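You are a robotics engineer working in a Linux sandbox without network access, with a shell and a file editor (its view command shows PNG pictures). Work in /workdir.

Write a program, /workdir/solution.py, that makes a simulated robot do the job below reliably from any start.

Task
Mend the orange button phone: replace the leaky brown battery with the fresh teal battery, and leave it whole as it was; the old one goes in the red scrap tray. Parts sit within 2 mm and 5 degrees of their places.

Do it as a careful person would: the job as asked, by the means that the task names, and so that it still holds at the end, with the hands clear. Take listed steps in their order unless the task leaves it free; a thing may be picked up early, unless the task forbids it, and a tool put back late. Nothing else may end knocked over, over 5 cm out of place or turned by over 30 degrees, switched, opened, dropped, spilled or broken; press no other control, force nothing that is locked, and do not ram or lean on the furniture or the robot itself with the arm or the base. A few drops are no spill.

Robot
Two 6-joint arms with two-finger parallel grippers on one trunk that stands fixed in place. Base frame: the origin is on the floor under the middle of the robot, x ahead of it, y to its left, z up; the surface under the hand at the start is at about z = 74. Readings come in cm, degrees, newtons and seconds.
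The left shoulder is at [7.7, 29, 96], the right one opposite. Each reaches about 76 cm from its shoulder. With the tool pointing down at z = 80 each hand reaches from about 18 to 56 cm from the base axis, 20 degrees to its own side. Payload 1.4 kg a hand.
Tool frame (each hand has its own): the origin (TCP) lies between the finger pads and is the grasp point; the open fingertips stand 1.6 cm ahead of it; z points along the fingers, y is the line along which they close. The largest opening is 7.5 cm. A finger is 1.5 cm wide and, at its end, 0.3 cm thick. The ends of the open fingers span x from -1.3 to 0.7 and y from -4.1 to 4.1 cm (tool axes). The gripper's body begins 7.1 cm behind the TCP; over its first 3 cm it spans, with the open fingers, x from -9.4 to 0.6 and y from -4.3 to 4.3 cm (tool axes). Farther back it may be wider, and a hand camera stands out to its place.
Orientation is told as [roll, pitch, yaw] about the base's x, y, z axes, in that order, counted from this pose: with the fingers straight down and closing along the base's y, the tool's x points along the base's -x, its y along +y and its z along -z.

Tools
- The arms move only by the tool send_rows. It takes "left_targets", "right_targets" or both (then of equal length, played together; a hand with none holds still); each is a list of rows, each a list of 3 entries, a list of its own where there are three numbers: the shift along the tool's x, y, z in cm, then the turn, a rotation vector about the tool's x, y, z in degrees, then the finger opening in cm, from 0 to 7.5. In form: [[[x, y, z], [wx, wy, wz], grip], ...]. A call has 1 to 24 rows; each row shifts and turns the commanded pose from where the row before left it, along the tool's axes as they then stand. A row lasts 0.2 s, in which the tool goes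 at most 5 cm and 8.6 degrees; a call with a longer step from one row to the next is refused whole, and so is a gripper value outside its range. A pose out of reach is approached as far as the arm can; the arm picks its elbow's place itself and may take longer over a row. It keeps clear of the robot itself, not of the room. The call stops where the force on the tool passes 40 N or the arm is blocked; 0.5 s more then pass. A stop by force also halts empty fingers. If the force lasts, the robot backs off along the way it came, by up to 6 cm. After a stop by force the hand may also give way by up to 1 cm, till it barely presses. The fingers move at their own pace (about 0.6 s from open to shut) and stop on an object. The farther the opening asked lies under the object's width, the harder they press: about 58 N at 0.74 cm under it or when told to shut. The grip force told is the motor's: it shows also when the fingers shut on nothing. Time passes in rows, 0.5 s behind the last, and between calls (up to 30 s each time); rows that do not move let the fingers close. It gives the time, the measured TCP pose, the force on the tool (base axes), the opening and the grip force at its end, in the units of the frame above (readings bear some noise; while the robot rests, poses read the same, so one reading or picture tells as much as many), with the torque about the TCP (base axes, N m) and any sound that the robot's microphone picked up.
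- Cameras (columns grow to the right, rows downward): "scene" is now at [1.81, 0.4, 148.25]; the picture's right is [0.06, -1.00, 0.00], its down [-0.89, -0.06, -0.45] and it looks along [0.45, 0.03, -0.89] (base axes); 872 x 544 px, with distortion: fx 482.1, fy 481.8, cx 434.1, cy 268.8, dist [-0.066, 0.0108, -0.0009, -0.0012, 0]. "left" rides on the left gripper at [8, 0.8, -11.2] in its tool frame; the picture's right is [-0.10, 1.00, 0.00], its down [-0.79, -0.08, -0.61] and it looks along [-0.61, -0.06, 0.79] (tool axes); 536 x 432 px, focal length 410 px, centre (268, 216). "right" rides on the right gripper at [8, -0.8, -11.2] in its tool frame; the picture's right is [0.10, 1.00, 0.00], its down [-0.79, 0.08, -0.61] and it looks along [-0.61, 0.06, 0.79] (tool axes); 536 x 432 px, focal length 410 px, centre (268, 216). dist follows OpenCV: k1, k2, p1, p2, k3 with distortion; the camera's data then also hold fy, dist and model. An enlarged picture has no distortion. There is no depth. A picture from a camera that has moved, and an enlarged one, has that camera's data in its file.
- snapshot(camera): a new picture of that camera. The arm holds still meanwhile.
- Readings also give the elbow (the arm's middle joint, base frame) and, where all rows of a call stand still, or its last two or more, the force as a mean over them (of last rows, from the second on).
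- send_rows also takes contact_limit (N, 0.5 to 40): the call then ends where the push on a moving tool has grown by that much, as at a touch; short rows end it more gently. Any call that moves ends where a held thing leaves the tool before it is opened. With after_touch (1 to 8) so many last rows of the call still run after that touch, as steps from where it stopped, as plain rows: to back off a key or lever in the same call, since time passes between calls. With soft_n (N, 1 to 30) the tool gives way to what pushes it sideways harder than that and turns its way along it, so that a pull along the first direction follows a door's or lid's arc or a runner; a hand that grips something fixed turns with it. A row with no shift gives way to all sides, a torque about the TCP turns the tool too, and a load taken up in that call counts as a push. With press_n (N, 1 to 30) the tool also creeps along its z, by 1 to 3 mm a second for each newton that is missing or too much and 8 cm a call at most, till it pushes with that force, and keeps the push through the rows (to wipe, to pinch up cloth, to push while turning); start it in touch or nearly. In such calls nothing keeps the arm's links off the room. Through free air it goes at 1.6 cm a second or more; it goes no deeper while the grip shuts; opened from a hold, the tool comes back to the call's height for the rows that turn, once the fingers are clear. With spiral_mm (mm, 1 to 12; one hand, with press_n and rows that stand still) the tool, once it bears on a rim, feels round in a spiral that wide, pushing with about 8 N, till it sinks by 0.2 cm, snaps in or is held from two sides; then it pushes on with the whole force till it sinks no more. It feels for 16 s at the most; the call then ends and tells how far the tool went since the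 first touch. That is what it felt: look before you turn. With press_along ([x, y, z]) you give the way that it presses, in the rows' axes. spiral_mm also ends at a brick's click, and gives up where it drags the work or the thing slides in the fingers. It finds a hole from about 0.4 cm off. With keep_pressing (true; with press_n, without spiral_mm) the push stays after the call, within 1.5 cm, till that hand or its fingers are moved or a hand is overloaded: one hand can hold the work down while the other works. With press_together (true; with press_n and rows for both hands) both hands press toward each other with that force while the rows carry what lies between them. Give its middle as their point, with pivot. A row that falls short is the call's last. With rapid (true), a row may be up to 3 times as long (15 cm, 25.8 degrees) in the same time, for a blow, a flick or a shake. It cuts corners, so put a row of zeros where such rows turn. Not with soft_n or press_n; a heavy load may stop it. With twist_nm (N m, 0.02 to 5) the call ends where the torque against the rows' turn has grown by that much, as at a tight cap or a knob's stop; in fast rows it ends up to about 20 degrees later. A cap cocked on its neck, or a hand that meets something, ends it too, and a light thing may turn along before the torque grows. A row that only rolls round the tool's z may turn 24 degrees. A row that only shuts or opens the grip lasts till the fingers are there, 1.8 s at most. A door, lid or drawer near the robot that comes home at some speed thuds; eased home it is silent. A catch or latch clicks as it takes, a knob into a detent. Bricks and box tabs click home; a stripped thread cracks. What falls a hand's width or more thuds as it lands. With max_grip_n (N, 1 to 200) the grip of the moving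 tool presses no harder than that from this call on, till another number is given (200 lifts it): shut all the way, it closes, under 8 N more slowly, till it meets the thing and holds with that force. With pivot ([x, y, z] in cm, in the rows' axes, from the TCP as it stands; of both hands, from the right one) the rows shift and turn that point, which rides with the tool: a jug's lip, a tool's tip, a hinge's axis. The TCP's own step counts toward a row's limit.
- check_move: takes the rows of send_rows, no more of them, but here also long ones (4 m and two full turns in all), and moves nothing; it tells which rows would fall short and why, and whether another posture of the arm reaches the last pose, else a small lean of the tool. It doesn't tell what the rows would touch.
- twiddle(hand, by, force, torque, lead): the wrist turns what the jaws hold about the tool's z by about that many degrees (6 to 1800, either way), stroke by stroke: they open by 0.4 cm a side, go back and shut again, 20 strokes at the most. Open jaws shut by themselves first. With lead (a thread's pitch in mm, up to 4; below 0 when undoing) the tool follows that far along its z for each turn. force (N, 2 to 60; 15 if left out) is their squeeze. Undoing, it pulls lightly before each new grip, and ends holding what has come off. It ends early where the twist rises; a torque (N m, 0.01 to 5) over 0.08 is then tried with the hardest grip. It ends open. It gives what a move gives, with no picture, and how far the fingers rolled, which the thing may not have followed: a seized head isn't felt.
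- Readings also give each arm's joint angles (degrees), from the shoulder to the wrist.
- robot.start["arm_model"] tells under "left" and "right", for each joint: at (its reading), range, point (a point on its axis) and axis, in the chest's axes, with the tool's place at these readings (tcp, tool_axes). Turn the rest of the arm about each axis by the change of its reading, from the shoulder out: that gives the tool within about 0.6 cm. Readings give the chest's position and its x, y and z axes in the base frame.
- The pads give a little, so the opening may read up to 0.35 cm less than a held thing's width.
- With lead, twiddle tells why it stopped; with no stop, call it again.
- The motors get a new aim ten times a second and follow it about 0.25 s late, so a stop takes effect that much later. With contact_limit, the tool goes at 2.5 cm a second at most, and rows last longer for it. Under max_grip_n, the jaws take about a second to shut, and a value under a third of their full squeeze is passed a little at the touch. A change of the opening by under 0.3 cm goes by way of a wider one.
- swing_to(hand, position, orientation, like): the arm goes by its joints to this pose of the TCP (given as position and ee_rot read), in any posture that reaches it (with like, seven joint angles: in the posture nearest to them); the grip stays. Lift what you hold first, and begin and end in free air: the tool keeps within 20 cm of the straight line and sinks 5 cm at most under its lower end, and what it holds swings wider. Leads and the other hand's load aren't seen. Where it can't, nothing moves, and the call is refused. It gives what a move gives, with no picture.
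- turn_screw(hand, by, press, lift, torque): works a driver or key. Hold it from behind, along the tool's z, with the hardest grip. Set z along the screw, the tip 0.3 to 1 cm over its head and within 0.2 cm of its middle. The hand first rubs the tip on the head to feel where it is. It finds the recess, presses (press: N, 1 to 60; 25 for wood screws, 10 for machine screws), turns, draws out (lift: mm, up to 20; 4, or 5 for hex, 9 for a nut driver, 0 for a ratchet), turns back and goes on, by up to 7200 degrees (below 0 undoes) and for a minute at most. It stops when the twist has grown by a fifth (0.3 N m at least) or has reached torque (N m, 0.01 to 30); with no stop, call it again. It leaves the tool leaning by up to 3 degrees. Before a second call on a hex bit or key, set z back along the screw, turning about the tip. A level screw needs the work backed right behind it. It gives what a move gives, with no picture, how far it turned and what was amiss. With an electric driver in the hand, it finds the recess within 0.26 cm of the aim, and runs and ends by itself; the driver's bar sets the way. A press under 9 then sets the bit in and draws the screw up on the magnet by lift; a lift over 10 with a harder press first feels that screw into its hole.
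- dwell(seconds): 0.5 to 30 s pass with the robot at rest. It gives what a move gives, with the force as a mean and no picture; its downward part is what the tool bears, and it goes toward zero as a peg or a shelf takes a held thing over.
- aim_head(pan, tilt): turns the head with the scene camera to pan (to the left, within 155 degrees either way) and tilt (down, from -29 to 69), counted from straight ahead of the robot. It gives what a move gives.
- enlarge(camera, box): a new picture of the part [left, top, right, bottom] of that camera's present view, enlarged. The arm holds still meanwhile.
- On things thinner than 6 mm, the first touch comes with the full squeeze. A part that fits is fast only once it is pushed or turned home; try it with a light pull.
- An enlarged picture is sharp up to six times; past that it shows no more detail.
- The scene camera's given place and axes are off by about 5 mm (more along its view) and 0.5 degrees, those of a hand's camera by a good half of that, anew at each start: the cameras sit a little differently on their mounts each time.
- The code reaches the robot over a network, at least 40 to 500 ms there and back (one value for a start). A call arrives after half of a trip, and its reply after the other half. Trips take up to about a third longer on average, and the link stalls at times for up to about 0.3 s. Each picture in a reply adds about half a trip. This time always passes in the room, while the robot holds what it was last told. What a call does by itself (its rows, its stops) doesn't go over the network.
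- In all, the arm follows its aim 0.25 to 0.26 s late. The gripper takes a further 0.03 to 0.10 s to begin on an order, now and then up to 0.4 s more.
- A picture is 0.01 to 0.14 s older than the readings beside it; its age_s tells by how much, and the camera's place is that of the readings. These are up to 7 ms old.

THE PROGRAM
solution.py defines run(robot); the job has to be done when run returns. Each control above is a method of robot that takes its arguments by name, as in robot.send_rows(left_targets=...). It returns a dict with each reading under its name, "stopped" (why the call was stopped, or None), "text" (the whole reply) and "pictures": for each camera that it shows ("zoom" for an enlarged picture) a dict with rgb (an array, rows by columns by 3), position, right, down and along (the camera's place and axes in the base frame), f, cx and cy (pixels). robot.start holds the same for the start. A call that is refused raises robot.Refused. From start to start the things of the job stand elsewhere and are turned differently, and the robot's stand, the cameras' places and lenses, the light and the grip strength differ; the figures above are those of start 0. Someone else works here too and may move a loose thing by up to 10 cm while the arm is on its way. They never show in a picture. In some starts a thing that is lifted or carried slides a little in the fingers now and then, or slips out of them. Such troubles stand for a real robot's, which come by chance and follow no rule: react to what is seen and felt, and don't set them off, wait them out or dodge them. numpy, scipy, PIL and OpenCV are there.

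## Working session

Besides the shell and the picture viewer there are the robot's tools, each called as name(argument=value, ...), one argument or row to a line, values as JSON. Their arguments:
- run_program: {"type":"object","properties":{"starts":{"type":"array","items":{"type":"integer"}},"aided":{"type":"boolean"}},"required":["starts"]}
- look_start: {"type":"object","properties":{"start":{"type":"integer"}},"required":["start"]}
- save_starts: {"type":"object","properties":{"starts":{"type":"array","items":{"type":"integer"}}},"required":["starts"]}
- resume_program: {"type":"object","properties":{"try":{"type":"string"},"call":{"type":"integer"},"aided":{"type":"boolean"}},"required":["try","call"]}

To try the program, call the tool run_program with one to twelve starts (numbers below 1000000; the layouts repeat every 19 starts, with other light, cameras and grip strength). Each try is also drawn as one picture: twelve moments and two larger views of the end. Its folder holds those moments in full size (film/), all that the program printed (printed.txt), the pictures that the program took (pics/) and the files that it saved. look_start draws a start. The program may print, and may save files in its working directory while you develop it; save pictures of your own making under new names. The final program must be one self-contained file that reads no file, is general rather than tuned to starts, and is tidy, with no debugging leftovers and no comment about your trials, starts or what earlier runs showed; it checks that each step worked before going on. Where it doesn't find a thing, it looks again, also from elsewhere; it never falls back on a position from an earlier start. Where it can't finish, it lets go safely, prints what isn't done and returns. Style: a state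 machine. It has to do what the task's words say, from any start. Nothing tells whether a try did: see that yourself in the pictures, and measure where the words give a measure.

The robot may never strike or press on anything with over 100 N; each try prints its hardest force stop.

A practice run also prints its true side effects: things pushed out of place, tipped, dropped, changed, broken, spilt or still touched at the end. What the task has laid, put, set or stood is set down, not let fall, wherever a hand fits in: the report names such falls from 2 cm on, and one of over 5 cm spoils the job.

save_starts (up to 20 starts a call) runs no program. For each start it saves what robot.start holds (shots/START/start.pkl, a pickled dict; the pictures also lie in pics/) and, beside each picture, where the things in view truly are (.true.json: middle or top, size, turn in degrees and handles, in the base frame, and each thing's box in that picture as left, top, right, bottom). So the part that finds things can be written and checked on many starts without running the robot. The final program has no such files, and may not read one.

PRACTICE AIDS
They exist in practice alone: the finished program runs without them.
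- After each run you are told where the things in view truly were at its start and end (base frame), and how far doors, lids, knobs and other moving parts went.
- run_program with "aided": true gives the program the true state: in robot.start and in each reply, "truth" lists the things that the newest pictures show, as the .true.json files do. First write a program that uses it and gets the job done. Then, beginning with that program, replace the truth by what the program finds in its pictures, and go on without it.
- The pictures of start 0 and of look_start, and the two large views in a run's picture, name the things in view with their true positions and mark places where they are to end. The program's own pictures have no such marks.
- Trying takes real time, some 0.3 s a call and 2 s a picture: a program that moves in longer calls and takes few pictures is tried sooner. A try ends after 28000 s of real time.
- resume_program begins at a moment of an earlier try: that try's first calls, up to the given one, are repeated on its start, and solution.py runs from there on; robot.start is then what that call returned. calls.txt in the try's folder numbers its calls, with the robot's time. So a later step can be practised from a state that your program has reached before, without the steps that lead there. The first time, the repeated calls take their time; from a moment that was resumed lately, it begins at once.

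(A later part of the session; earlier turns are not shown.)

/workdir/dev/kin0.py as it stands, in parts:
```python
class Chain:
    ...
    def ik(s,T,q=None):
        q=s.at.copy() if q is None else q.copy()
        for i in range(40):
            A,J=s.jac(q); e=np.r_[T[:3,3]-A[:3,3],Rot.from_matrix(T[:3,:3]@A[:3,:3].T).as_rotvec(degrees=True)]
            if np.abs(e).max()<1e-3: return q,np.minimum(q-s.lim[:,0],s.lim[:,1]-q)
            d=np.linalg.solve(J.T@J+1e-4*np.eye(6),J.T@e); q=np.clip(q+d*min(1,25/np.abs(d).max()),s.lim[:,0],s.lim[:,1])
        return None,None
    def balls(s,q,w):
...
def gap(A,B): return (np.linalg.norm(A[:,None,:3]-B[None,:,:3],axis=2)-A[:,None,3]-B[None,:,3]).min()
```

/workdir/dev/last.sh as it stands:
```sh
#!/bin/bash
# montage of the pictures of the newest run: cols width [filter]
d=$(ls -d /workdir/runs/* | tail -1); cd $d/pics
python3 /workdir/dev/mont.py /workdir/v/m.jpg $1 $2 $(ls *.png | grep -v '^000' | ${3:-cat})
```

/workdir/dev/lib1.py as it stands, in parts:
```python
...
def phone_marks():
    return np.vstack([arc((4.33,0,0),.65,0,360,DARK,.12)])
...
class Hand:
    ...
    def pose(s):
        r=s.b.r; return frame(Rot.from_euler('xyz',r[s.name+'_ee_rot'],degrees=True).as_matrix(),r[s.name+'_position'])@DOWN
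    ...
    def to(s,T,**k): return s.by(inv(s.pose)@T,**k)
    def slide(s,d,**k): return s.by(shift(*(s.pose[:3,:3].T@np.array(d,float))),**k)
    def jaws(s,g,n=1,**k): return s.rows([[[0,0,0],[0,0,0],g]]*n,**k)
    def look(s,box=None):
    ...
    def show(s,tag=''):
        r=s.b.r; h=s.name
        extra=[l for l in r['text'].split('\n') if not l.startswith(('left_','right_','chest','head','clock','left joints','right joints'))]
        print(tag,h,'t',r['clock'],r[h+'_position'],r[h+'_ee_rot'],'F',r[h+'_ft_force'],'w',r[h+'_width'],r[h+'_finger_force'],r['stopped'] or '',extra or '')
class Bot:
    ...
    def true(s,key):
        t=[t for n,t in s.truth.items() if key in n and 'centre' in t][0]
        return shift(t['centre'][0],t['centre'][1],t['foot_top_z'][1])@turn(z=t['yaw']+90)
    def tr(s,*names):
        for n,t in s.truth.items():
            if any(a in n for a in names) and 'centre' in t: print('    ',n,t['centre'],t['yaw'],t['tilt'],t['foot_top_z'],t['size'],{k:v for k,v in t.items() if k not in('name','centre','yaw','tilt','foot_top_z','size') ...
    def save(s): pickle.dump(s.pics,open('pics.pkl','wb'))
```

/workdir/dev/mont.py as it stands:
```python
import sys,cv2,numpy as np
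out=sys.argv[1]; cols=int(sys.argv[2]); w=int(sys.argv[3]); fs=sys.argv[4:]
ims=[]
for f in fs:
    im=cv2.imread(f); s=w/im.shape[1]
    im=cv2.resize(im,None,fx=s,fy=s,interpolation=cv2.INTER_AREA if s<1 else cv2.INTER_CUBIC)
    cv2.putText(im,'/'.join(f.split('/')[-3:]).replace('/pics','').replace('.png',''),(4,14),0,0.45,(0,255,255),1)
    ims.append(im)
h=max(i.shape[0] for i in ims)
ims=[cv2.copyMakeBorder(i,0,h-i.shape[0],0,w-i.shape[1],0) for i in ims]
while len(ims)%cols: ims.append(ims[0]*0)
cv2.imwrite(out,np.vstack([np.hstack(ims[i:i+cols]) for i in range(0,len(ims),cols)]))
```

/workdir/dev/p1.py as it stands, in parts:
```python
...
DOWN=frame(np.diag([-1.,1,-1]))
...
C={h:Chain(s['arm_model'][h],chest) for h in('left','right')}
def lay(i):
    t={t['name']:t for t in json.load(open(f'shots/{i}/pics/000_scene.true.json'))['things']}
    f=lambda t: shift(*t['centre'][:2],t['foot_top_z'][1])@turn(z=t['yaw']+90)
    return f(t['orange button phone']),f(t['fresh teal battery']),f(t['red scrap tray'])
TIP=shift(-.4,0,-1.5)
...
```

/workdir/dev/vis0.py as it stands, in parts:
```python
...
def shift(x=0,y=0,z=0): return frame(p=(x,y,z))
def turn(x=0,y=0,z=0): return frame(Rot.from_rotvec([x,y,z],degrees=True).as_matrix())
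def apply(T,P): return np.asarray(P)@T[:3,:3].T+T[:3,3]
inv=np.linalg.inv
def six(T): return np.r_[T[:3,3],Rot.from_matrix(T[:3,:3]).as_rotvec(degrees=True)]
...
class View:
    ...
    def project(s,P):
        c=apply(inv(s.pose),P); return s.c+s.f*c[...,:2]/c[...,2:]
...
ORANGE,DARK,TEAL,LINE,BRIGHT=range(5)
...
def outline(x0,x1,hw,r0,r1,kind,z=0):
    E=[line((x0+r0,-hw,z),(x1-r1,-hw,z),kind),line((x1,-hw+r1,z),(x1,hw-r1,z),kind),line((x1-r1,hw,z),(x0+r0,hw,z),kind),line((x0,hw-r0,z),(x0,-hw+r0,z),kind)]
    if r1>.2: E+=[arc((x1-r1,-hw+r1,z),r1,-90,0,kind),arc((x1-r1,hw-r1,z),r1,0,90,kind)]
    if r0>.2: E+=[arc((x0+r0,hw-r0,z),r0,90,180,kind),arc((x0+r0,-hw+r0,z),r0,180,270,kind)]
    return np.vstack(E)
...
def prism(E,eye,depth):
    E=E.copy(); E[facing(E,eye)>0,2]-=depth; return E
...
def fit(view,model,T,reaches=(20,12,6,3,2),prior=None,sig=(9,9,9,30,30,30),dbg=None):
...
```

```bash
cd /workdir; cat > dev/p2.py <<'EOF'
from p1 import *
for i in range(19):
    P,Bt,Tr=lay(i); print(i,six(P)[[0,1,5]])
    for a_,b_,sg in(('right','left',1),('left','right',-1)):
        cand=[]
        for yaw,lean,az in itertools.product((-135,-120,-105,-90,-75,-60,-45,-30,-15,0),(15,30,45,60),(30,50,70,90,110)):
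            a=np.radians(az*sg); T=P@shift(3,0.8*sg,0)@turn(-np.sin(a)*lean,np.cos(a)*lean,0)@turn(z=yaw*sg)@DOWN@TIP
            if np.linalg.norm(apply(T,[-4.4,0,-16.6])[:2]-C[b_].point[0][:2])>55: continue
            q,m=C[b_].ik(T)
            if q is not None and m.min()>5 and q[2]>20:
                B=C[b_].balls(q,0)
                if (B[:,2]-B[:,3])[(B[:,3]>1.2)].min()>76: cand.append(((yaw,lean,az),B,m.min()))
        for pitch in(-15,-25,-35):
            q,m=C[a_].ik(P@shift(-1.8,0,-.55)@turn(y=pitch)@DOWN@TIP)
            if q is None or q[2]<20: continue
            A=C[a_].balls(q,4.8); k=A[:,3]>.95
            r=sorted([(round(gap(A,B),1),k) for k,B,mm in cand],reverse=True)[:2]
            if r and r[0][0]>0: print('   ',a_,pitch,round(m.min()),[(float(a),b) for a,b in r])
EOF
cd dev; ln -sfn ../shots shots; ln -sfn . dev; time python3 p2.py
```

```text
0 [ 37.4  -5.7 -34. ]
    right -25 40 [(0.6, (0, 60, 110)), (-1.1, (-30, 45, 90))]
    right -35 36 [(1.0, (0, 60, 110)), (0.2, (-30, 45, 90))]
    left -15 55 [(3.1, (-60, 60, 30)), (2.6, (-30, 45, 30))]
    left -25 73 [(4.1, (-60, 60, 30)), (4.1, (-75, 60, 30))]
    left -35 63 [(4.4, (-30, 45, 50)), (4.4, (-45, 60, 50))]
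1 [ 37.1  -4.2 -37. ]
    right -25 35 [(0.6, (0, 60, 110)), (-1.1, (-30, 45, 90))]
    right -35 30 [(1.0, (0, 60, 110)), (-0.1, (-30, 45, 90))]
    left -15 57 [(3.1, (-60, 60, 30)), (2.6, (-30, 45, 30))]
    left -25 71 [(4.1, (-60, 60, 30)), (4.1, (-75, 60, 30))]
    left -35 58 [(4.4, (-30, 45, 50)), (4.4, (-45, 60, 50))]
2 [ 42.8  -2.8 -23. ]
    right -25 55 [(0.6, (0, 60, 110)), (-1.1, (-30, 45, 90))]
    right -35 53 [(1.0, (0, 60, 110)), (0.2, (-30, 45, 90))]
    left -15 51 [(2.0, (-45, 60, 50)), (1.8, (-15, 60, 70))]
    left -25 69 [(3.9, (-45, 60, 50)), (3.4, (-15, 60, 70))]
    left -35 69 [(4.4, (-30, 45, 50)), (4.4, (-45, 60, 50))]
3 [ 38.1 -11.9  15. ]
    right -15 57 [(2.0, (-45, 60, 50)), (1.8, (-15, 60, 70))]
    right -25 45 [(3.9, (-45, 60, 50)), (3.4, (-15, 60, 70))]
    right -35 34 [(4.4, (-30, 45, 50)), (4.4, (-45, 60, 50))]
    left -15 27 [(1.5, (0, 60, 90)), (1.0, (-15, 60, 90))]
    left -25 34 [(2.3, (0, 60, 90)), (1.7, (-15, 60, 90))]
    left -35 40 [(3.5, (0, 60, 90)), (2.8, (-15, 60, 90))]
4 [ 38.1  -7.1 -46. ]
    right -25 29 [(0.6, (0, 60, 110)), (-1.4, (0, 45, 110))]
    right -35 24 [(0.5, (0, 60, 110)), (-0.6, (0, 45, 110))]
    left -15 53 [(3.1, (-60, 60, 30)), (2.6, (-30, 45, 30))]
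    left -25 72 [(4.1, (-60, 60, 30)), (4.1, (-75, 60, 30))]
    left -35 66 [(4.4, (-30, 45, 50)), (4.4, (-45, 60, 50))]
5 [42.8 -4.7 19. ]
    right -15 60 [(2.0, (-45, 60, 50)), (1.8, (-15, 60, 70))]
    right -25 67 [(3.9, (-45, 60, 50)), (3.4, (-15, 60, 70))]
    right -35 55 [(4.4, (-30, 45, 50)), (4.4, (-45, 60, 50))]
    left -15 36 [(1.5, (0, 60, 90)), (1.0, (-15, 60, 90))]
    left -25 44 [(2.3, (0, 60, 90)), (1.7, (-15, 60, 90))]
    left -35 51 [(2.1, (-30, 60, 90)), (1.9, (0, 60, 90))]
6 [ 41.1 -11.3  19. ]
    right -15 65 [(2.0, (-45, 60, 50)), (1.8, (-15, 60, 70))]
    right -25 52 [(3.9, (-45, 60, 50)), (3.4, (-15, 60, 70))]
    right -35 41 [(4.4, (-45, 60, 50)), (4.3, (-15, 60, 70))]
    left -15 18 [(1.4, (0, 60, 90)), (1.0, (-15, 60, 90))]
    left -25 28 [(1.3, (-30, 60, 90)), (1.0, (-15, 60, 90))]
    left -35 35 [(2.2, (-30, 60, 90)), (1.9, (-15, 60, 90))]
7 [ 50.   -6.2 -10. ]
    right -25 60 [(0.6, (0, 60, 110)), (-1.4, (0, 45, 110))]
    right -35 64 [(1.0, (0, 60, 110)), (-0.6, (0, 45, 110))]
    left -25 49 [(2.3, (0, 60, 90)), (1.7, (-15, 60, 90))]
    left -35 63 [(3.5, (0, 60, 90)), (2.8, (-15, 60, 90))]
8 [ 31.  -16.6 -38. ]
    right -25 38 [(0.6, (0, 60, 110)), (-1.4, (0, 45, 110))]
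    right -35 36 [(1.0, (0, 60, 110)), (-0.6, (0, 45, 110))]
    left -15 42 [(3.1, (-60, 60, 30)), (2.6, (-30, 45, 30))]
    left -25 61 [(4.1, (-60, 60, 30)), (4.1, (-75, 60, 30))]
    left -35 72 [(4.4, (-30, 45, 50)), (4.4, (-45, 60, 50))]
9 [38.  -1.7  5. ]
    right -15 59 [(1.8, (-15, 60, 70)), (1.5, (0, 60, 90))]
    right -25 66 [(3.4, (-15, 60, 70)), (3.3, (-15, 45, 50))]
    right -35 56 [(4.4, (-30, 45, 50)), (4.3, (-15, 60, 70))]
    left -15 52 [(1.8, (-15, 60, 70)), (1.5, (0, 60, 90))]
    left -25 62 [(3.4, (-15, 60, 70)), (2.8, (-30, 60, 70))]
    left -35 59 [(4.3, (-15, 60, 70)), (4.1, (-30, 60, 70))]
10 [ 39.6 -19.3   9. ]
    right -15 52 [(1.5, (0, 60, 90)), (1.0, (-15, 60, 90))]
    right -25 41 [(2.3, (0, 60, 90)), (1.7, (-15, 60, 90))]
    right -35 30 [(3.5, (0, 60, 90)), (2.8, (-15, 60, 90))]
11 [ 42.   -8.7 -24. ]
    right -25 60 [(0.6, (0, 60, 110)), (-1.4, (0, 45, 110))]
    right -35 57 [(1.0, (0, 60, 110)), (-0.6, (0, 45, 110))]
    left -15 42 [(2.0, (-45, 60, 50)), (1.8, (-15, 60, 70))]
    left -25 61 [(3.9, (-45, 60, 50)), (3.4, (-15, 60, 70))]
    left -35 72 [(4.4, (-30, 45, 50)), (4.4, (-45, 60, 50))]
12 [32.2 -8.9 25. ]
    right -15 48 [(3.1, (-60, 60, 30)), (2.6, (-30, 45, 30))]
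    right -25 37 [(4.1, (-60, 60, 30)), (4.1, (-75, 60, 30))]
    right -35 26 [(4.4, (-30, 45, 50)), (4.4, (-45, 60, 50))]
    left -15 35 [(1.5, (0, 60, 90)), (1.0, (-15, 60, 90))]
    left -25 31 [(2.3, (0, 60, 90)), (2.0, (0, 45, 70))]
    left -35 27 [(3.5, (0, 60, 90)), (3.2, (-15, 45, 70))]
13 [43.5  9.7 14. ]
    right -15 34 [(1.8, (-15, 60, 70)), (1.5, (0, 60, 90))]
    right -25 54 [(3.4, (-15, 60, 70)), (3.3, (-15, 45, 50))]
    right -35 67 [(4.4, (-30, 45, 50)), (4.3, (-15, 60, 70))]
    left -25 67 [(0.6, (0, 60, 110)), (-1.4, (0, 45, 110))]
    left -35 58 [(1.0, (0, 60, 110)), (-0.6, (0, 45, 110))]
14 [ 34.5 -15.7   6. ]
    right -15 44 [(1.8, (-15, 60, 70)), (1.5, (0, 60, 90))]
    right -25 34 [(3.4, (-15, 60, 70)), (2.8, (-30, 60, 70))]
    right -35 24 [(4.3, (-15, 60, 70)), (4.1, (-30, 60, 70))]
    left -15 23 [(1.8, (-15, 60, 70)), (1.5, (0, 60, 90))]
    left -25 34 [(3.4, (-15, 60, 70)), (2.8, (-30, 60, 70))]
    left -35 42 [(4.3, (-15, 60, 70)), (4.3, (-30, 45, 50))]
15 [ 40.7  -4.9 -14. ]
    right -15 55 [(1.5, (0, 60, 90)), (1.0, (-15, 60, 90))]
    right -25 65 [(2.3, (0, 60, 90)), (1.7, (-15, 60, 90))]
    right -35 58 [(3.5, (0, 60, 90)), (2.8, (-15, 60, 90))]
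    left -15 49 [(2.0, (-45, 60, 50)), (1.8, (-15, 60, 70))]
    left -25 65 [(3.9, (-45, 60, 50)), (3.4, (-15, 60, 70))]
    left -35 68 [(4.4, (-30, 45, 50)), (4.4, (-45, 60, 50))]
16 [ 38.1  -6.4 -31. ]
    right -25 45 [(0.6, (0, 60, 110)), (-1.1, (-30, 45, 90))]
    right -35 41 [(1.0, (0, 60, 110)), (0.2, (-30, 45, 90))]
    left -15 53 [(3.1, (-60, 60, 30)), (2.6, (-30, 45, 30))]
    left -25 71 [(4.1, (-60, 60, 30)), (4.1, (-75, 60, 30))]
    left -35 66 [(4.4, (-30, 45, 50)), (4.4, (-45, 60, 50))]
17 [ 37.3  -4.2 -23. ]
    right -15 54 [(1.5, (0, 60, 90)), (1.0, (-15, 60, 90))]
    right -25 51 [(2.3, (0, 60, 90)), (1.7, (-15, 60, 90))]
    right -35 48 [(3.5, (0, 60, 90)), (2.8, (-15, 60, 90))]
    left -15 56 [(2.6, (-30, 45, 30)), (2.0, (-45, 60, 50))]
    left -25 72 [(3.9, (-45, 60, 50)), (3.7, (-45, 45, 30))]
    left -35 62 [(4.4, (-30, 45, 50)), (4.4, (-45, 60, 50))]
18 [ 41.6 -17.7  -7. ]
    right -25 49 [(0.6, (0, 60, 110)), (-1.4, (0, 45, 110))]
    right -35 39 [(1.0, (0, 60, 110)), (-0.6, (0, 45, 110))]
    left -35 46 [(3.9, (-30, 60, 70)), (3.8, (-15, 60, 70))]
real	1m6.153s
user	1m5.094s
sys	0m0.151s
```

```bash
cd /workdir; cat >> dev/lib1.py <<'EOF'
TIP=shift(-.4,0,-1.5)
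def lean(az,a): return turn(-np.sin(np.radians(az))*a,np.cos(np.radians(az))*a,0)
EOF
cat > dev/e6.py <<'EOF'
def run(robot):
    b=Bot(robot); A,H=b.L,b.R; sg=-1
    P=b.true('phone')
    G=shift(-1.6,0,-.55)@turn(y=-28)@DOWN@TIP
    K=shift(3.0,.6*sg,0)@lean(45*sg,48)@turn(z=-45*sg)@DOWN@shift(0,0,-1.6)
    H.to(P@shift(2,5*sg,5)@K,grip=5); H.show()
    PH,q=fit(H.look(),phone_closed,P,reaches=(40,30,20,12,6,3,2)); print(six(PH),q)
    A.to(P@shift(-1,0,4)@G,grip=6.5); A.show()
    P,q=fit(A.look(),phone_closed,P,reaches=(40,30,20,12,6,3,2)); print(six(P),q)
    def rel():
        nonlocal P
        P,q=fit(A.look(),phone_closed,P,reaches=(12,6,3,2)); X=inv(P)@A.pose; print('  rel',six(X@inv(G)),apply(X,[.4,0,1.5]),q); return X
    A.to(P@shift(0,0,1.5)@G); rel()
    for i in range(2):
        A.to(P@G,step=.5); A.show(); rel()
    A.jaws(0,6,max_grip_n=40); A.show('shut'); rel(); b.tr('phone','cover')
    H.to(PH@shift(0,0,1.5)@K,grip=0,max_grip_n=10); H.show(); H.look()
    H.to(PH@shift(0,0,.4)@K); H.show(); 
    dn=(H.pose[:3,:3].T@-PH[:3,2]).tolist()
    H.jaws(0,10,press_n=15,press_along=dn,keep_pressing=True); H.show('press'); H.look()
    robot.snapshot(camera='scene'); b.tr('phone','cover')
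    for i in range(7):
        A.slide(P[:3,2]*.4); A.show('up'); H.show('   '); A.look(); b.tr('phone','cover')
    H.look()
    b.save()
EOF
cat dev/vis0.py dev/lib1.py dev/e6.py > solution.py
```

```text
(no output)
```

run_program(
  starts=[0],
  aided=true,
)

```text
start 0: the program ran to its end; ended at 23 s after 33 calls; force stops 0; side effects: bp phone is still touched; bp cover is still touched; picture: runs/008_start0/film.png
truly, at the start (base frame, cm): orange button phone middle [37.4, -5.7, 75.3], turned -124.0 degrees; fresh teal battery middle [38.5, -13.6, 75.6], turned -122.0 degrees; orange battery cover middle [35.9, -4.7, 75.7], turned -124.0 degrees; scrap top [33.9, 23.1, 74.4], turned -90.0 degrees; red scrap tray middle [33.9, 23.1, 75.5], turned -90.0 degrees; blue repair pad middle [39.2, -6.7, 74.6], turned -122.0 degrees; battery leaflet middle [71.4, -16.7, 87.3], turned -77.0 degrees
truly, at the end (base frame, cm): orange button phone middle [37.3, -5.0, 75.3], turned -123.0 degrees; fresh teal battery middle [38.5, -13.6, 75.6], turned -122.0 degrees; orange battery cover middle [35.7, -4.3, 77.6], turned -124.0 degrees; leaky brown battery middle [36.1, -4.2, 75.6], turned -123.0 degrees; scrap top [33.9, 23.1, 74.4], turned -90.0 degrees; blue repair pad middle [39.2, -6.7, 74.6], turned -122.0 degrees; red scrap tray middle [33.9, 23.1, 75.5], turned -90.0 degrees; battery leaflet middle [71.4, -16.7, 87.3], turned -77.0 degrees
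-124.0 0 [75.3, 76.1] [4.8, 7.6, 0.8] 
up left t 17.2 [35.69, -5.38, 77.64] [-0.9, -29.8, -31.7] F [-0.9, 2.4, -0.5] w 4.73 39.3  
    right t 17.2 [40.43, -8.16, 77.25] [56.2, 4.6, 9.1] F [-2.5, -5.8, 13.1] w 0.0 0.1  
     orange button phone [37.4, -5.5, 75.3] -124.0 0 [74.6, 76.1] [4.8, 11.2, 1.5] 
     orange battery cover [35.9, -4.5, 75.7] -124.0 0 [75.3, 76.1] [4.8, 7.6, 0.8] 
up left t 18.3 [35.64, -5.27, 77.67] [-0.8, -29.6, -31.5] F [0.4, 0.8, -1.2] w 4.73 39.0  
    right t 18.3 [40.44, -8.0, 77.25] [57.2, 5.0, 9.0] F [0.4, -5.7, 14.5] w 0.0 0.0  
     orange button phone [37.4, -5.4, 75.3] -123.0 0 [74.6, 76.1] [4.8, 11.2, 1.5] 
     orange battery cover [35.9, -4.4, 75.7] -124.0 0 [75.3, 76.1] [4.8, 7.6, 0.8] 
up left t 19.1 [35.61, -5.2, 77.72] [-0.8, -29.4, -31.5] F [1.4, -0.4, -2.7] w 4.73 39.5  
    right t 19.1 [40.42, -7.9, 77.21] [57.7, 5.2, 8.9] F [-1.4, -5.9, 14.5] w 0.0 0.1  
     orange button phone [37.4, -5.3, 75.4] -123.0 0 [74.6, 76.1] [4.8, 11.2, 1.5] 
     orange battery cover [35.9, -4.3, 75.7] -123.0 0 [75.3, 76.1] [4.8, 7.6, 0.8] 
up left t 20.0 [35.5, -4.97, 77.78] [-0.7, -29.0, -31.4] F [2.5, -0.7, -4.1] w 4.73 38.8  
    right t 20.0 [40.4, -7.69, 77.23] [58.8, 5.3, 9.0] F [-1.4, -3.1, 13.7] w 0.0 0.2  
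     orange button phone [37.3, -5.1, 75.4] -123.0 1 [74.6, 76.2] [4.8, 11.2, 1.5] 
     orange battery cover [35.8, -4.1, 75.8] -123.0 1 [75.3, 76.2] [4.8, 7.6, 0.8] 
up left t 20.9 [35.61, -5.16, 79.18] [-1.2, -29.8, -31.2] F [-1.4, 1.2, -0.8] w 4.73 39.1  ['heard: pop']
    right t 20.9 [40.42, -7.66, 77.2] [58.8, 5.1, 9.1] F [-1.6, -2.5, 12.7] w 0.0 0.0  ['heard: pop']
     orange button phone [37.3, -5.0, 75.3] -123.0 0 [74.6, 76.1] [4.8, 11.2, 1.5] 
     orange battery cover [35.9, -4.3, 77.2] -123.0 0 [76.8, 77.6] [4.8, 7.6, 0.8] 
up left t 21.8 [35.42, -5.1, 79.36] [-0.9, -29.3, -31.6] F [1.1, -1.4, -0.2] w 4.73 39.4  
    right t 21.8 [40.43, -7.65, 77.2] [58.8, 5.1, 9.1] F [-1.2, -3.2, 13.2] w 0.0 0.0  
     orange button phone [37.3, -5.0, 75.3] -123.0 0 [74.6, 76.1] [4.8, 11.2, 1.5] 
     orange battery cover [35.7, -4.2, 77.4] -124.0 0 [77.0, 77.8] [4.8, 7.6, 0.8] 
up left t 22.6 [35.46, -5.13, 79.63] [-0.9, -29.4, -31.6] F [2.0, -2.4, -1.0] w 4.73 38.9  
    right t 22.6 [40.42, -7.63, 77.18] [58.8, 5.1, 9.1] F [-1.5, -2.5, 13.2] w 0.0 0.1  
     orange button phone [37.3, -5.0, 75.3] -123.0 0 [74.6, 76.1] [4.8, 11.2, 1.5] 
     orange battery cover [35.7, -4.3, 77.6] -124.0 0 [77.2, 78.0] [4.8, 7.6, 0.8]
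```

```bash
cd /workdir; head -26 runs/008_start0/printed.txt; dev/last.sh 4 440
```

```text
calib left [ 0.    0.05  0.21 -0.1  -0.07  0.07] 0.9841269841269841
calib right [ 0.4  -0.22 -0.1  -0.1  -0.1   0.03] 1.0
 right t 2.4 [38.43, -14.06, 82.28] [47.5, 0.2, 11.2] F [-3.6, -0.4, 0.5] w 5.01 0.0  
[ 37.55  -5.57  76.49  -0.74   4.   -34.97] 1.0
 left t 5.2 [34.89, -4.09, 81.44] [-0.6, -28.1, -33.4] F [-0.2, 1.2, 1.5] w 6.48 0.1  
[ 37.43  -6.57  76.85  -1.19  -1.68 -32.7 ] 0.9774436090225563
  rel [-0.17  0.14  1.23  0.7   0.41 -0.55] [-1.77  0.17  0.69] 0.9699248120300752
 left t 7.8 [35.89, -5.73, 77.93] [-0.8, -30.5, -32.4] F [-0.8, 0.0, 0.0] w 6.48 0.1  
  rel [ 0.35 -0.07  0.22  0.11 -0.49 -0.26] [-1.24 -0.07 -0.35] 0.9511278195488722
 left t 8.8 [35.62, -5.46, 77.58] [-0.8, -29.9, -32.0] F [-2.3, 2.8, -0.5] w 6.48 0.0  
  rel [-0.05  0.01 -0.14  0.    0.13  0.23] [-1.65  0.01 -0.68] 0.9511278195488722
shut left t 11.3 [35.69, -5.5, 77.61] [-1.1, -30.0, -31.7] F [-0.3, 0.9, 1.0] w 4.73 38.7  
  rel [ 0.01 -0.   -0.12 -0.1  -0.04  0.15] [-1.59 -0.01 -0.67] 0.9521531100478469
     orange button phone [37.4, -5.7, 75.3] -124.0 0 [74.6, 76.1] [4.8, 11.2, 1.5] 
     orange battery cover [35.9, -4.7, 75.7] -124.0 0 [75.3, 76.1] [4.8, 7.6, 0.8] 
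 right t 12.7 [39.93, -9.25, 79.03] [49.4, 3.7, 9.7] F [-0.3, -0.2, 1.3] w 3.42 0.0  
 right t 13.5 [40.25, -8.79, 78.41] [50.1, 3.6, 10.1] F [-3.2, -0.9, 3.9] w 2.16 0.0  
press right t 16.1 [40.41, -8.22, 77.32] [55.3, 4.3, 9.3] F [-0.4, -2.4, 11.2] w 0.0 0.1  
     orange button phone [37.4, -5.6, 75.3] -124.0 0 [74.6, 76.1] [4.8, 11.2, 1.5] 
     orange battery cover [35.9, -4.6, 75.7] -124.0 0 [75.3, 76.1] [4.8, 7.6, 0.8] 
up left t 17.2 [35.69, -5.38, 77.64] [-0.9, -29.8, -31.7] F [-0.9, 2.4, -0.5] w 4.73 39.3  
    right t 17.2 [40.43, -8.16, 77.25] [56.2, 4.6, 9.1] F [-2.5, -5.8, 13.1] w 0.0 0.1  
     orange button phone [37.4, -5.5, 75.3] -124.0 0 [74.6, 76.1] [4.8, 11.2, 1.5] 
     orange battery cover [35.9, -4.5, 75.7] -124.0 0 [75.3, 76.1] [4.8, 7.6, 0.8] 
up left t 18.3 [35.64, -5.27, 77.67] [-0.8, -29.6, -31.5] F [0.4, 0.8, -1.2] w 4.73 39.0  
    right t 18.3 [40.44, -8.0, 77.25] [57.2, 5.0, 9.0] F [0.4, -5.7, 14.5] w 0.0 0.0  
```

View /workdir/v/m.jpg

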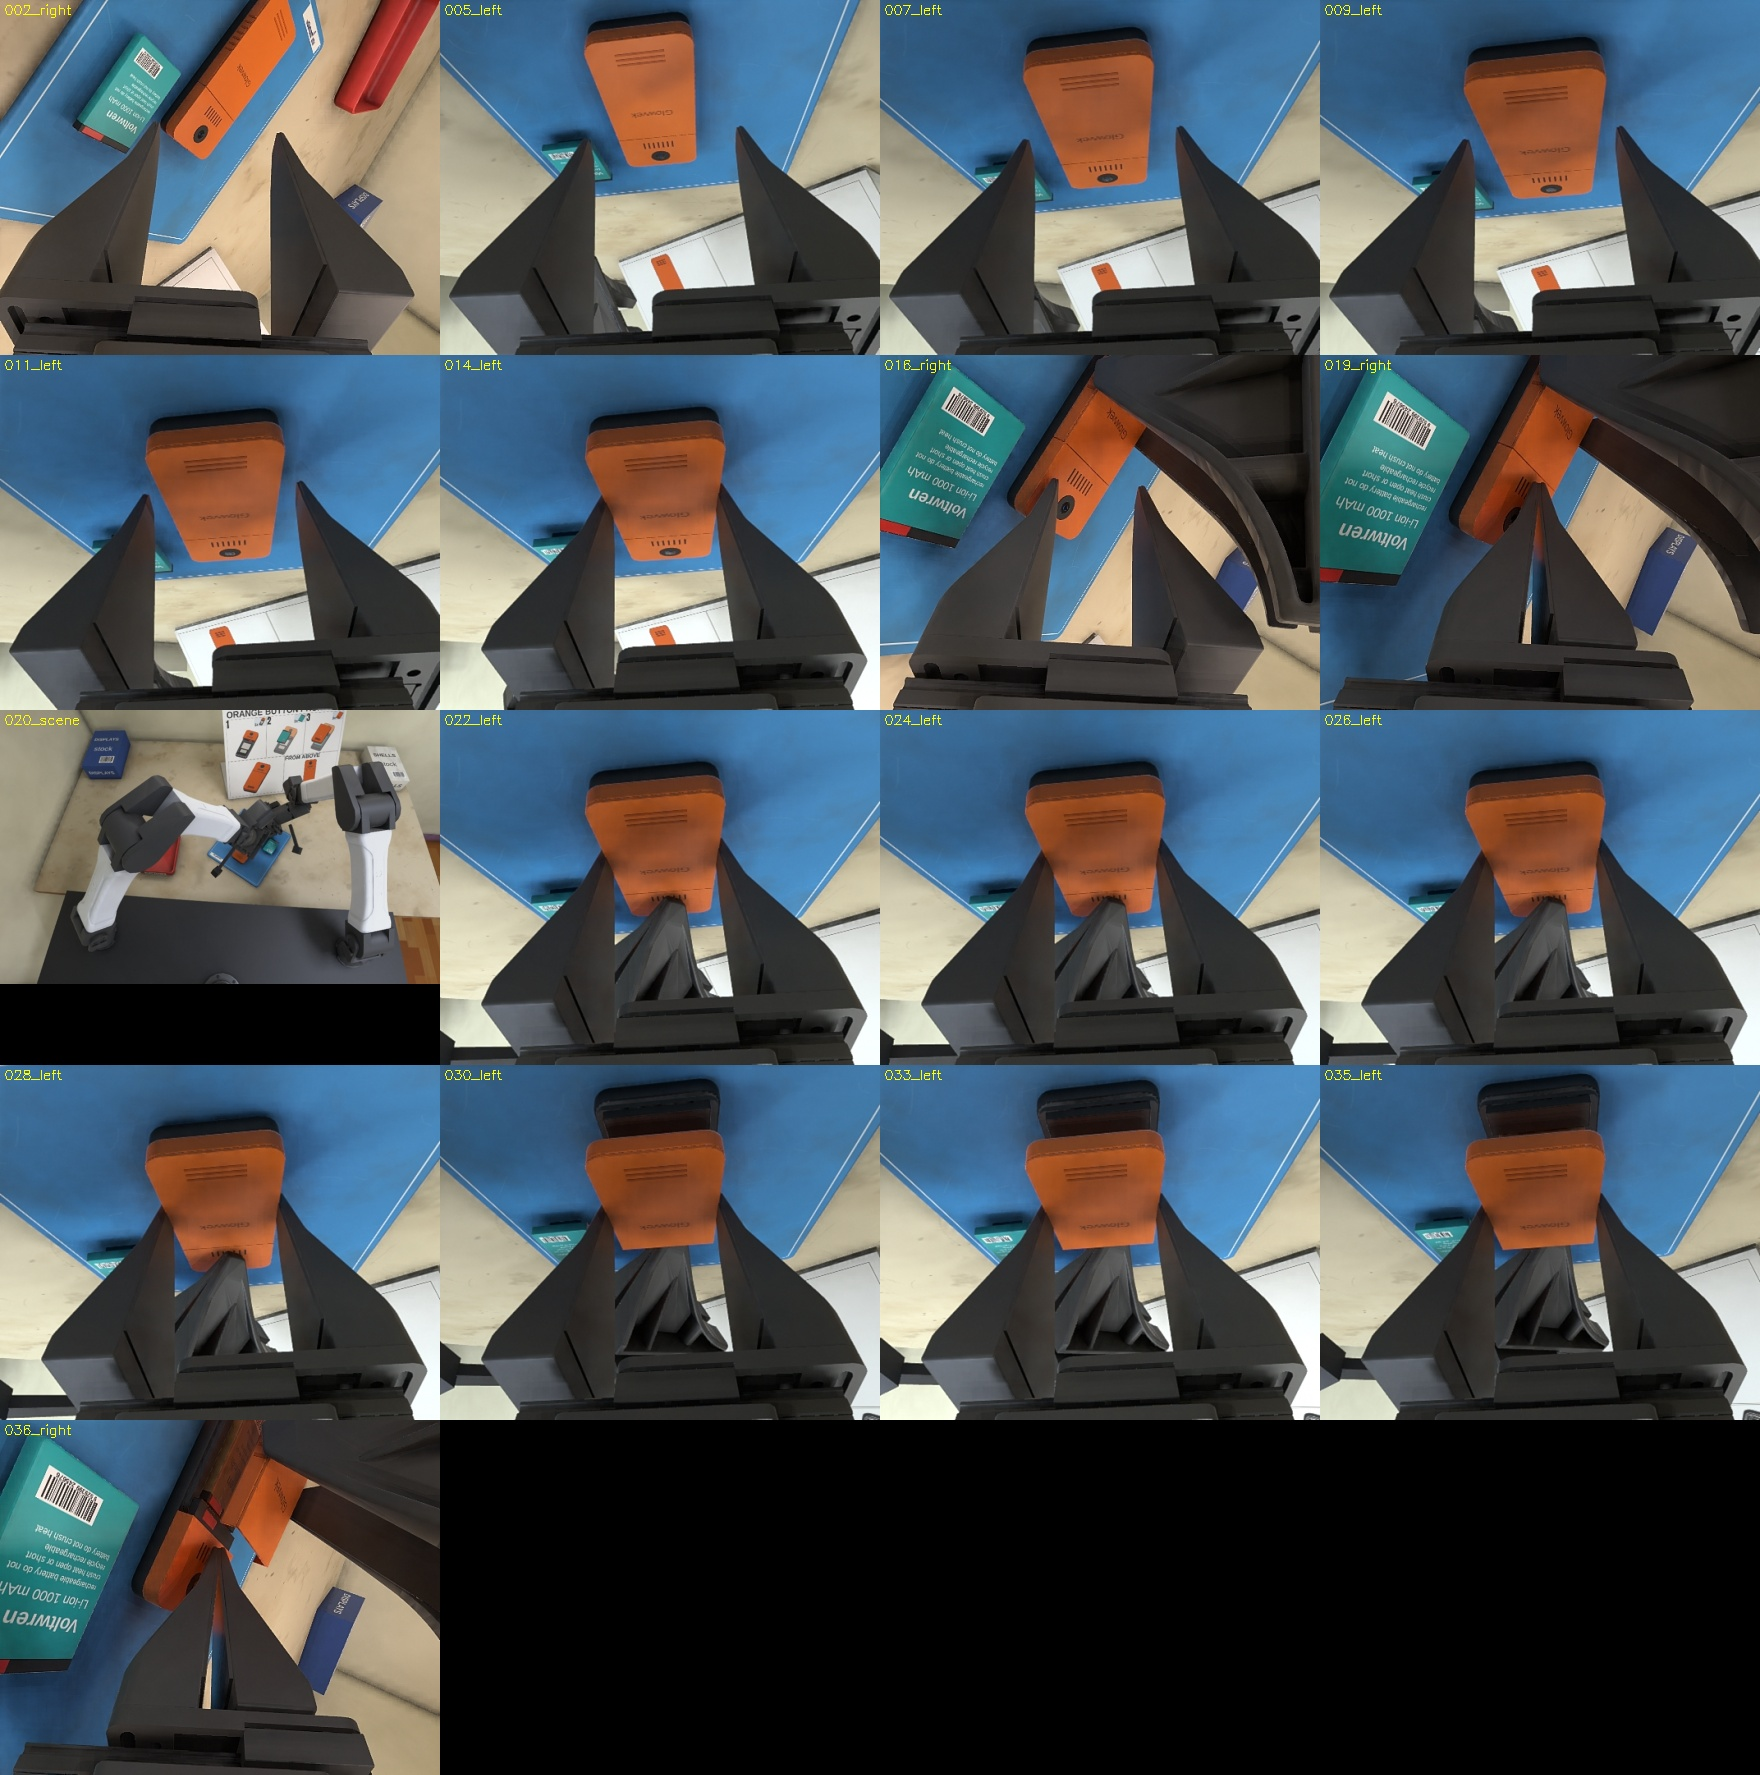

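```bash
cd /workdir; cat >> dev/lib1.py <<'EOF'
def head_edges(eye):
    return np.vstack([prism(outline(2.0,5.6,2.4,0,.7,ORANGE),eye,0.8),phone_marks()])
def cover_edges(eye):
    return prism(outline(-3.8,3.8,2.4,.7,0,ORANGE),eye,0.8)
def open_up(b,press=10):
    robot=b.robot; A,H=b.L,b.R; sg=-1
    P=b.true('phone')
    G=shift(-1.6,0,-.55)@turn(y=-28)@DOWN@TIP
    K=shift(3.0,.6*sg,0)@lean(45*sg,48)@turn(z=-45*sg)@DOWN@shift(0,0,-1.6)
    H.to(P@shift(2,5*sg,5)@K,grip=5); H.show()
    PH,q=fit(H.look(),phone_closed,P,reaches=(40,30,20,12,6,3,2)); print(six(PH),q)
    H.jaws(0.1,3)
    A.to(P@shift(-1,0,4)@G,grip=6.5); A.show()
    P,q=fit(A.look(),phone_closed,P,reaches=(40,30,20,12,6,3,2)); print(six(P),q)
    def rel():
        nonlocal P
        P,q=fit(A.look(),phone_closed,P,reaches=(12,6,3,2)); X=inv(P)@A.pose; print('  rel',six(X@inv(G)),apply(X,[.4,0,1.5]),q); return X
    A.to(P@shift(0,0,1.5)@G); rel()
    for i in range(2):
        A.to(P@G,step=.5); A.show(); rel()
    A.jaws(0,6,max_grip_n=30); A.show('shut'); X=rel(); b.tr('phone','cover')
    H.to(PH@shift(0,0,1.5)@K); H.show()
    H.to(PH@shift(0,0,.4)@K); H.show(); 
    dn=(H.pose[:3,:3].T@-PH[:3,2]).tolist()
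    H.jaws(0.1,10,press_n=press,press_along=dn,keep_pressing=True); H.show('press')
    A.slide(P[:3,2]*2.8,step=.3); A.show('up'); H.show('   '); b.tr('phone','cover')
    H.slide(PH[:3,2]*6); H.show('rel'); H.slide([0,-14,6])
    A.slide([0,0,1])
    A.to(P@shift(0,15,2)@X); A.show()
    A.slide([0,0,-4.6],step=.5,contact_limit=5); A.show('down'); b.tr('cover')
    A.jaws(6.5,3); A.slide([0,0,5]); A.look(); b.tr('phone','cover','brown')
    return P
EOF
cat > dev/e7.py <<'EOF'
def run(robot):
    b=Bot(robot); A=b.L
    open_up(b)
    def views(P):
      for yaw,pitch,off in((0,0,(-2,0,2.5)),(-60,-10,(-1.4,1.5,2))):
        A.to(P@shift(*off)@turn(z=yaw)@turn(y=pitch)@DOWN@TIP,grip=7.5); A.show()
        v=A.look(); u=v.project(apply(P,[0,0,0])); A.look([u[0]-140,max(0,u[1]-125),u[0]+140,max(0,u[1]-125)+226])
    P=b.true('phone'); views(P)
    A.slide([0,15,8])
    A=b.R
    A.to(P@shift(-1.4,0,5)@turn(y=30)@DOWN@TIP,grip=7.5); A.show()
    v=A.look(); u=v.project(apply(P,[0,0,0])); A.look([u[0]-140,max(0,u[1]-113),u[0]+140,max(0,u[1]-113)+226])
    b.tr('phone','cover','brown')
    b.save()
EOF
cat dev/vis0.py dev/lib1.py dev/e7.py > solution.py
```

```text
(no output)
```

run_program(
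  starts=[0],
  aided=true,
)

```text
start 0: the program ran to its end; ended at 40 s after 35 calls; force stops 0; side effects: none; picture: runs/009_start0/film.png
truly, at the start (base frame, cm): orange button phone middle [37.4, -5.7, 75.3], turned -124.0 degrees; fresh teal battery middle [38.5, -13.6, 75.6], turned -122.0 degrees; orange battery cover middle [35.9, -4.7, 75.7], turned -124.0 degrees; scrap top [33.9, 23.1, 74.4], turned -90.0 degrees; red scrap tray middle [33.9, 23.1, 75.5], turned -90.0 degrees; blue repair pad middle [39.2, -6.7, 74.6], turned -122.0 degrees; battery leaflet middle [71.4, -16.7, 87.3], turned -77.0 degrees
truly, at the end (base frame, cm): orange button phone middle [37.4, -5.5, 75.3], turned -124.0 degrees; fresh teal battery middle [38.5, -13.6, 75.6], turned -122.0 degrees; orange battery cover middle [44.1, 7.5, 74.4], turned -124.0 degrees; leaky brown battery middle [36.2, -4.6, 75.6], turned -124.0 degrees; scrap top [33.9, 23.1, 74.4], turned -90.0 degrees; blue repair pad middle [39.2, -6.7, 74.6], turned -122.0 degrees; red scrap tray middle [33.9, 23.1, 75.5], turned -90.0 degrees; battery leaflet middle [71.4, -16.7, 87.3], turned -77.0 degrees
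 0.1  -0.1  -0.2  -0.07  0.09 -0.02] [-1.5  -0.1  -0.74] 0.9511278195488722
shut left t 13.0 [35.77, -5.57, 77.56] [-0.8, -30.1, -31.7] F [0.5, -0.1, 0.7] w 4.71 28.0  
  rel [ 0.14  0.   -0.19  0.03 -0.08  0.25] [-1.46 -0.   -0.74] 0.9362745098039216
     orange button phone [37.4, -5.7, 75.3] -124.0 0 [74.6, 76.1] [4.8, 11.2, 1.5] 
     orange battery cover [35.9, -4.7, 75.7] -124.0 0 [75.3, 76.1] [4.8, 7.6, 0.8] 
 right t 14.3 [39.97, -9.46, 78.83] [49.2, 3.7, 10.1] F [-3.2, -1.2, 1.0] w 0.0 28.7  
 right t 15.1 [40.13, -9.0, 77.86] [49.2, 4.0, 9.7] F [-0.4, -0.7, -0.5] w 0.0 29.1  
press right t 17.7 [40.28, -8.05, 77.3] [53.5, 4.2, 9.3] F [-1.4, -1.3, 6.9] w 0.0 28.8  
up left t 20.2 [35.49, -5.2, 80.08] [-0.6, -29.7, -31.7] F [-0.2, 0.9, -0.6] w 4.71 27.4  ['heard: pop']
    right t 20.2 [40.25, -7.95, 77.24] [54.9, 4.6, 9.2] F [-2.3, -2.8, 9.9] w 0.0 29.1  ['heard: pop']
     orange button phone [37.4, -5.5, 75.3] -124.0 0 [74.6, 76.1] [4.8, 11.2, 1.5] 
     orange battery cover [35.6, -4.3, 78.2] -124.0 0 [77.8, 78.6] [4.8, 7.6, 0.8] 
rel right t 21.4 [39.82, -8.23, 79.57] [49.9, 4.7, 9.6] F [0.4, -0.4, -0.6] w 0.0 29.3  
 left t 25.9 [43.93, 7.11, 80.08] [-0.9, -30.7, -31.6] F [0.0, -0.1, 0.8] w 4.71 27.8  
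down left t 28.7 [44.08, 6.89, 76.24] [-0.9, -30.9, -31.7] F [-0.2, 0.2, 0.9] w 4.71 27.6 stopped in row 10 (left hand): the force on the tool changed by as much as was asked; the commanded pose now lies on the row's line, as far along as the tool got ["stopped in row 10 (left hand): the force on the tool changed by as much as was asked; the commanded pose now lies on the row's line, as far along as the tool got"]
     orange battery cover [44.1, 7.5, 74.6] -124.0 2 [74.1, 75.1] [4.8, 7.6, 0.8] 
     orange button phone [37.4, -5.5, 75.3] -124.0 0 [74.6, 76.1] [4.8, 11.2, 1.5] 
     orange battery cover [44.1, 7.5, 74.4] -124.0 0 [74.0, 74.7] [4.8, 7.6, 0.8] 
     leaky brown battery [36.2, -4.6, 75.6] -124.0 0 [75.3, 75.8] [3.4, 5.3, 0.6] 
 left t 33.0 [36.25, -4.57, 80.67] [0.2, -0.3, -33.8] F [-3.4, 5.0, 1.2] w 7.49 0.0  
 left t 35.5 [36.94, -3.71, 79.16] [-0.2, -9.6, -94.0] F [1.8, -2.7, -0.4] w 7.49 0.0  
 right t 40.1 [37.39, -5.48, 82.27] [0.7, 29.9, -33.5] F [-2.8, -1.2, -0.8] w 7.48 0.0  
     orange button phone [37.4, -5.5, 75.3] -124.0 0 [74.6, 76.1] [4.8, 11.2, 1.5] 
     orange battery cover [44.1, 7.5, 74.4] -124.0 0 [74.0, 74.7] [4.8, 7.6, 0.8] 
     leaky brown battery [36.2, -4.6, 75.6] -124.0 0 [75.3, 75.8] [3.4, 5.3, 0.6]
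```

```bash
cd /workdir; sed -n 14,24p runs/009_start0/printed.txt; dev/last.sh 3 600 'tail -6'
```

```text
     orange button phone [37.4, -5.7, 75.3] -124.0 0 [74.6, 76.1] [4.8, 11.2, 1.5] 
     orange battery cover [35.9, -4.7, 75.7] -124.0 0 [75.3, 76.1] [4.8, 7.6, 0.8] 
 right t 14.3 [39.97, -9.46, 78.83] [49.2, 3.7, 10.1] F [-3.2, -1.2, 1.0] w 0.0 28.7  
 right t 15.1 [40.13, -9.0, 77.86] [49.2, 4.0, 9.7] F [-0.4, -0.7, -0.5] w 0.0 29.1  
press right t 17.7 [40.28, -8.05, 77.3] [53.5, 4.2, 9.3] F [-1.4, -1.3, 6.9] w 0.0 28.8  
up left t 20.2 [35.49, -5.2, 80.08] [-0.6, -29.7, -31.7] F [-0.2, 0.9, -0.6] w 4.71 27.4  ['heard: pop']
    right t 20.2 [40.25, -7.95, 77.24] [54.9, 4.6, 9.2] F [-2.3, -2.8, 9.9] w 0.0 29.1  ['heard: pop']
     orange button phone [37.4, -5.5, 75.3] -124.0 0 [74.6, 76.1] [4.8, 11.2, 1.5] 
     orange battery cover [35.6, -4.3, 78.2] -124.0 0 [77.8, 78.6] [4.8, 7.6, 0.8] 
rel right t 21.4 [39.82, -8.23, 79.57] [49.9, 4.7, 9.6] F [0.4, -0.4, -0.6] w 0.0 29.3  
 left t 25.9 [43.93, 7.11, 80.08] [-0.9, -30.7, -31.6] F [0.0, -0.1, 0.8] w 4.71 27.8  
```

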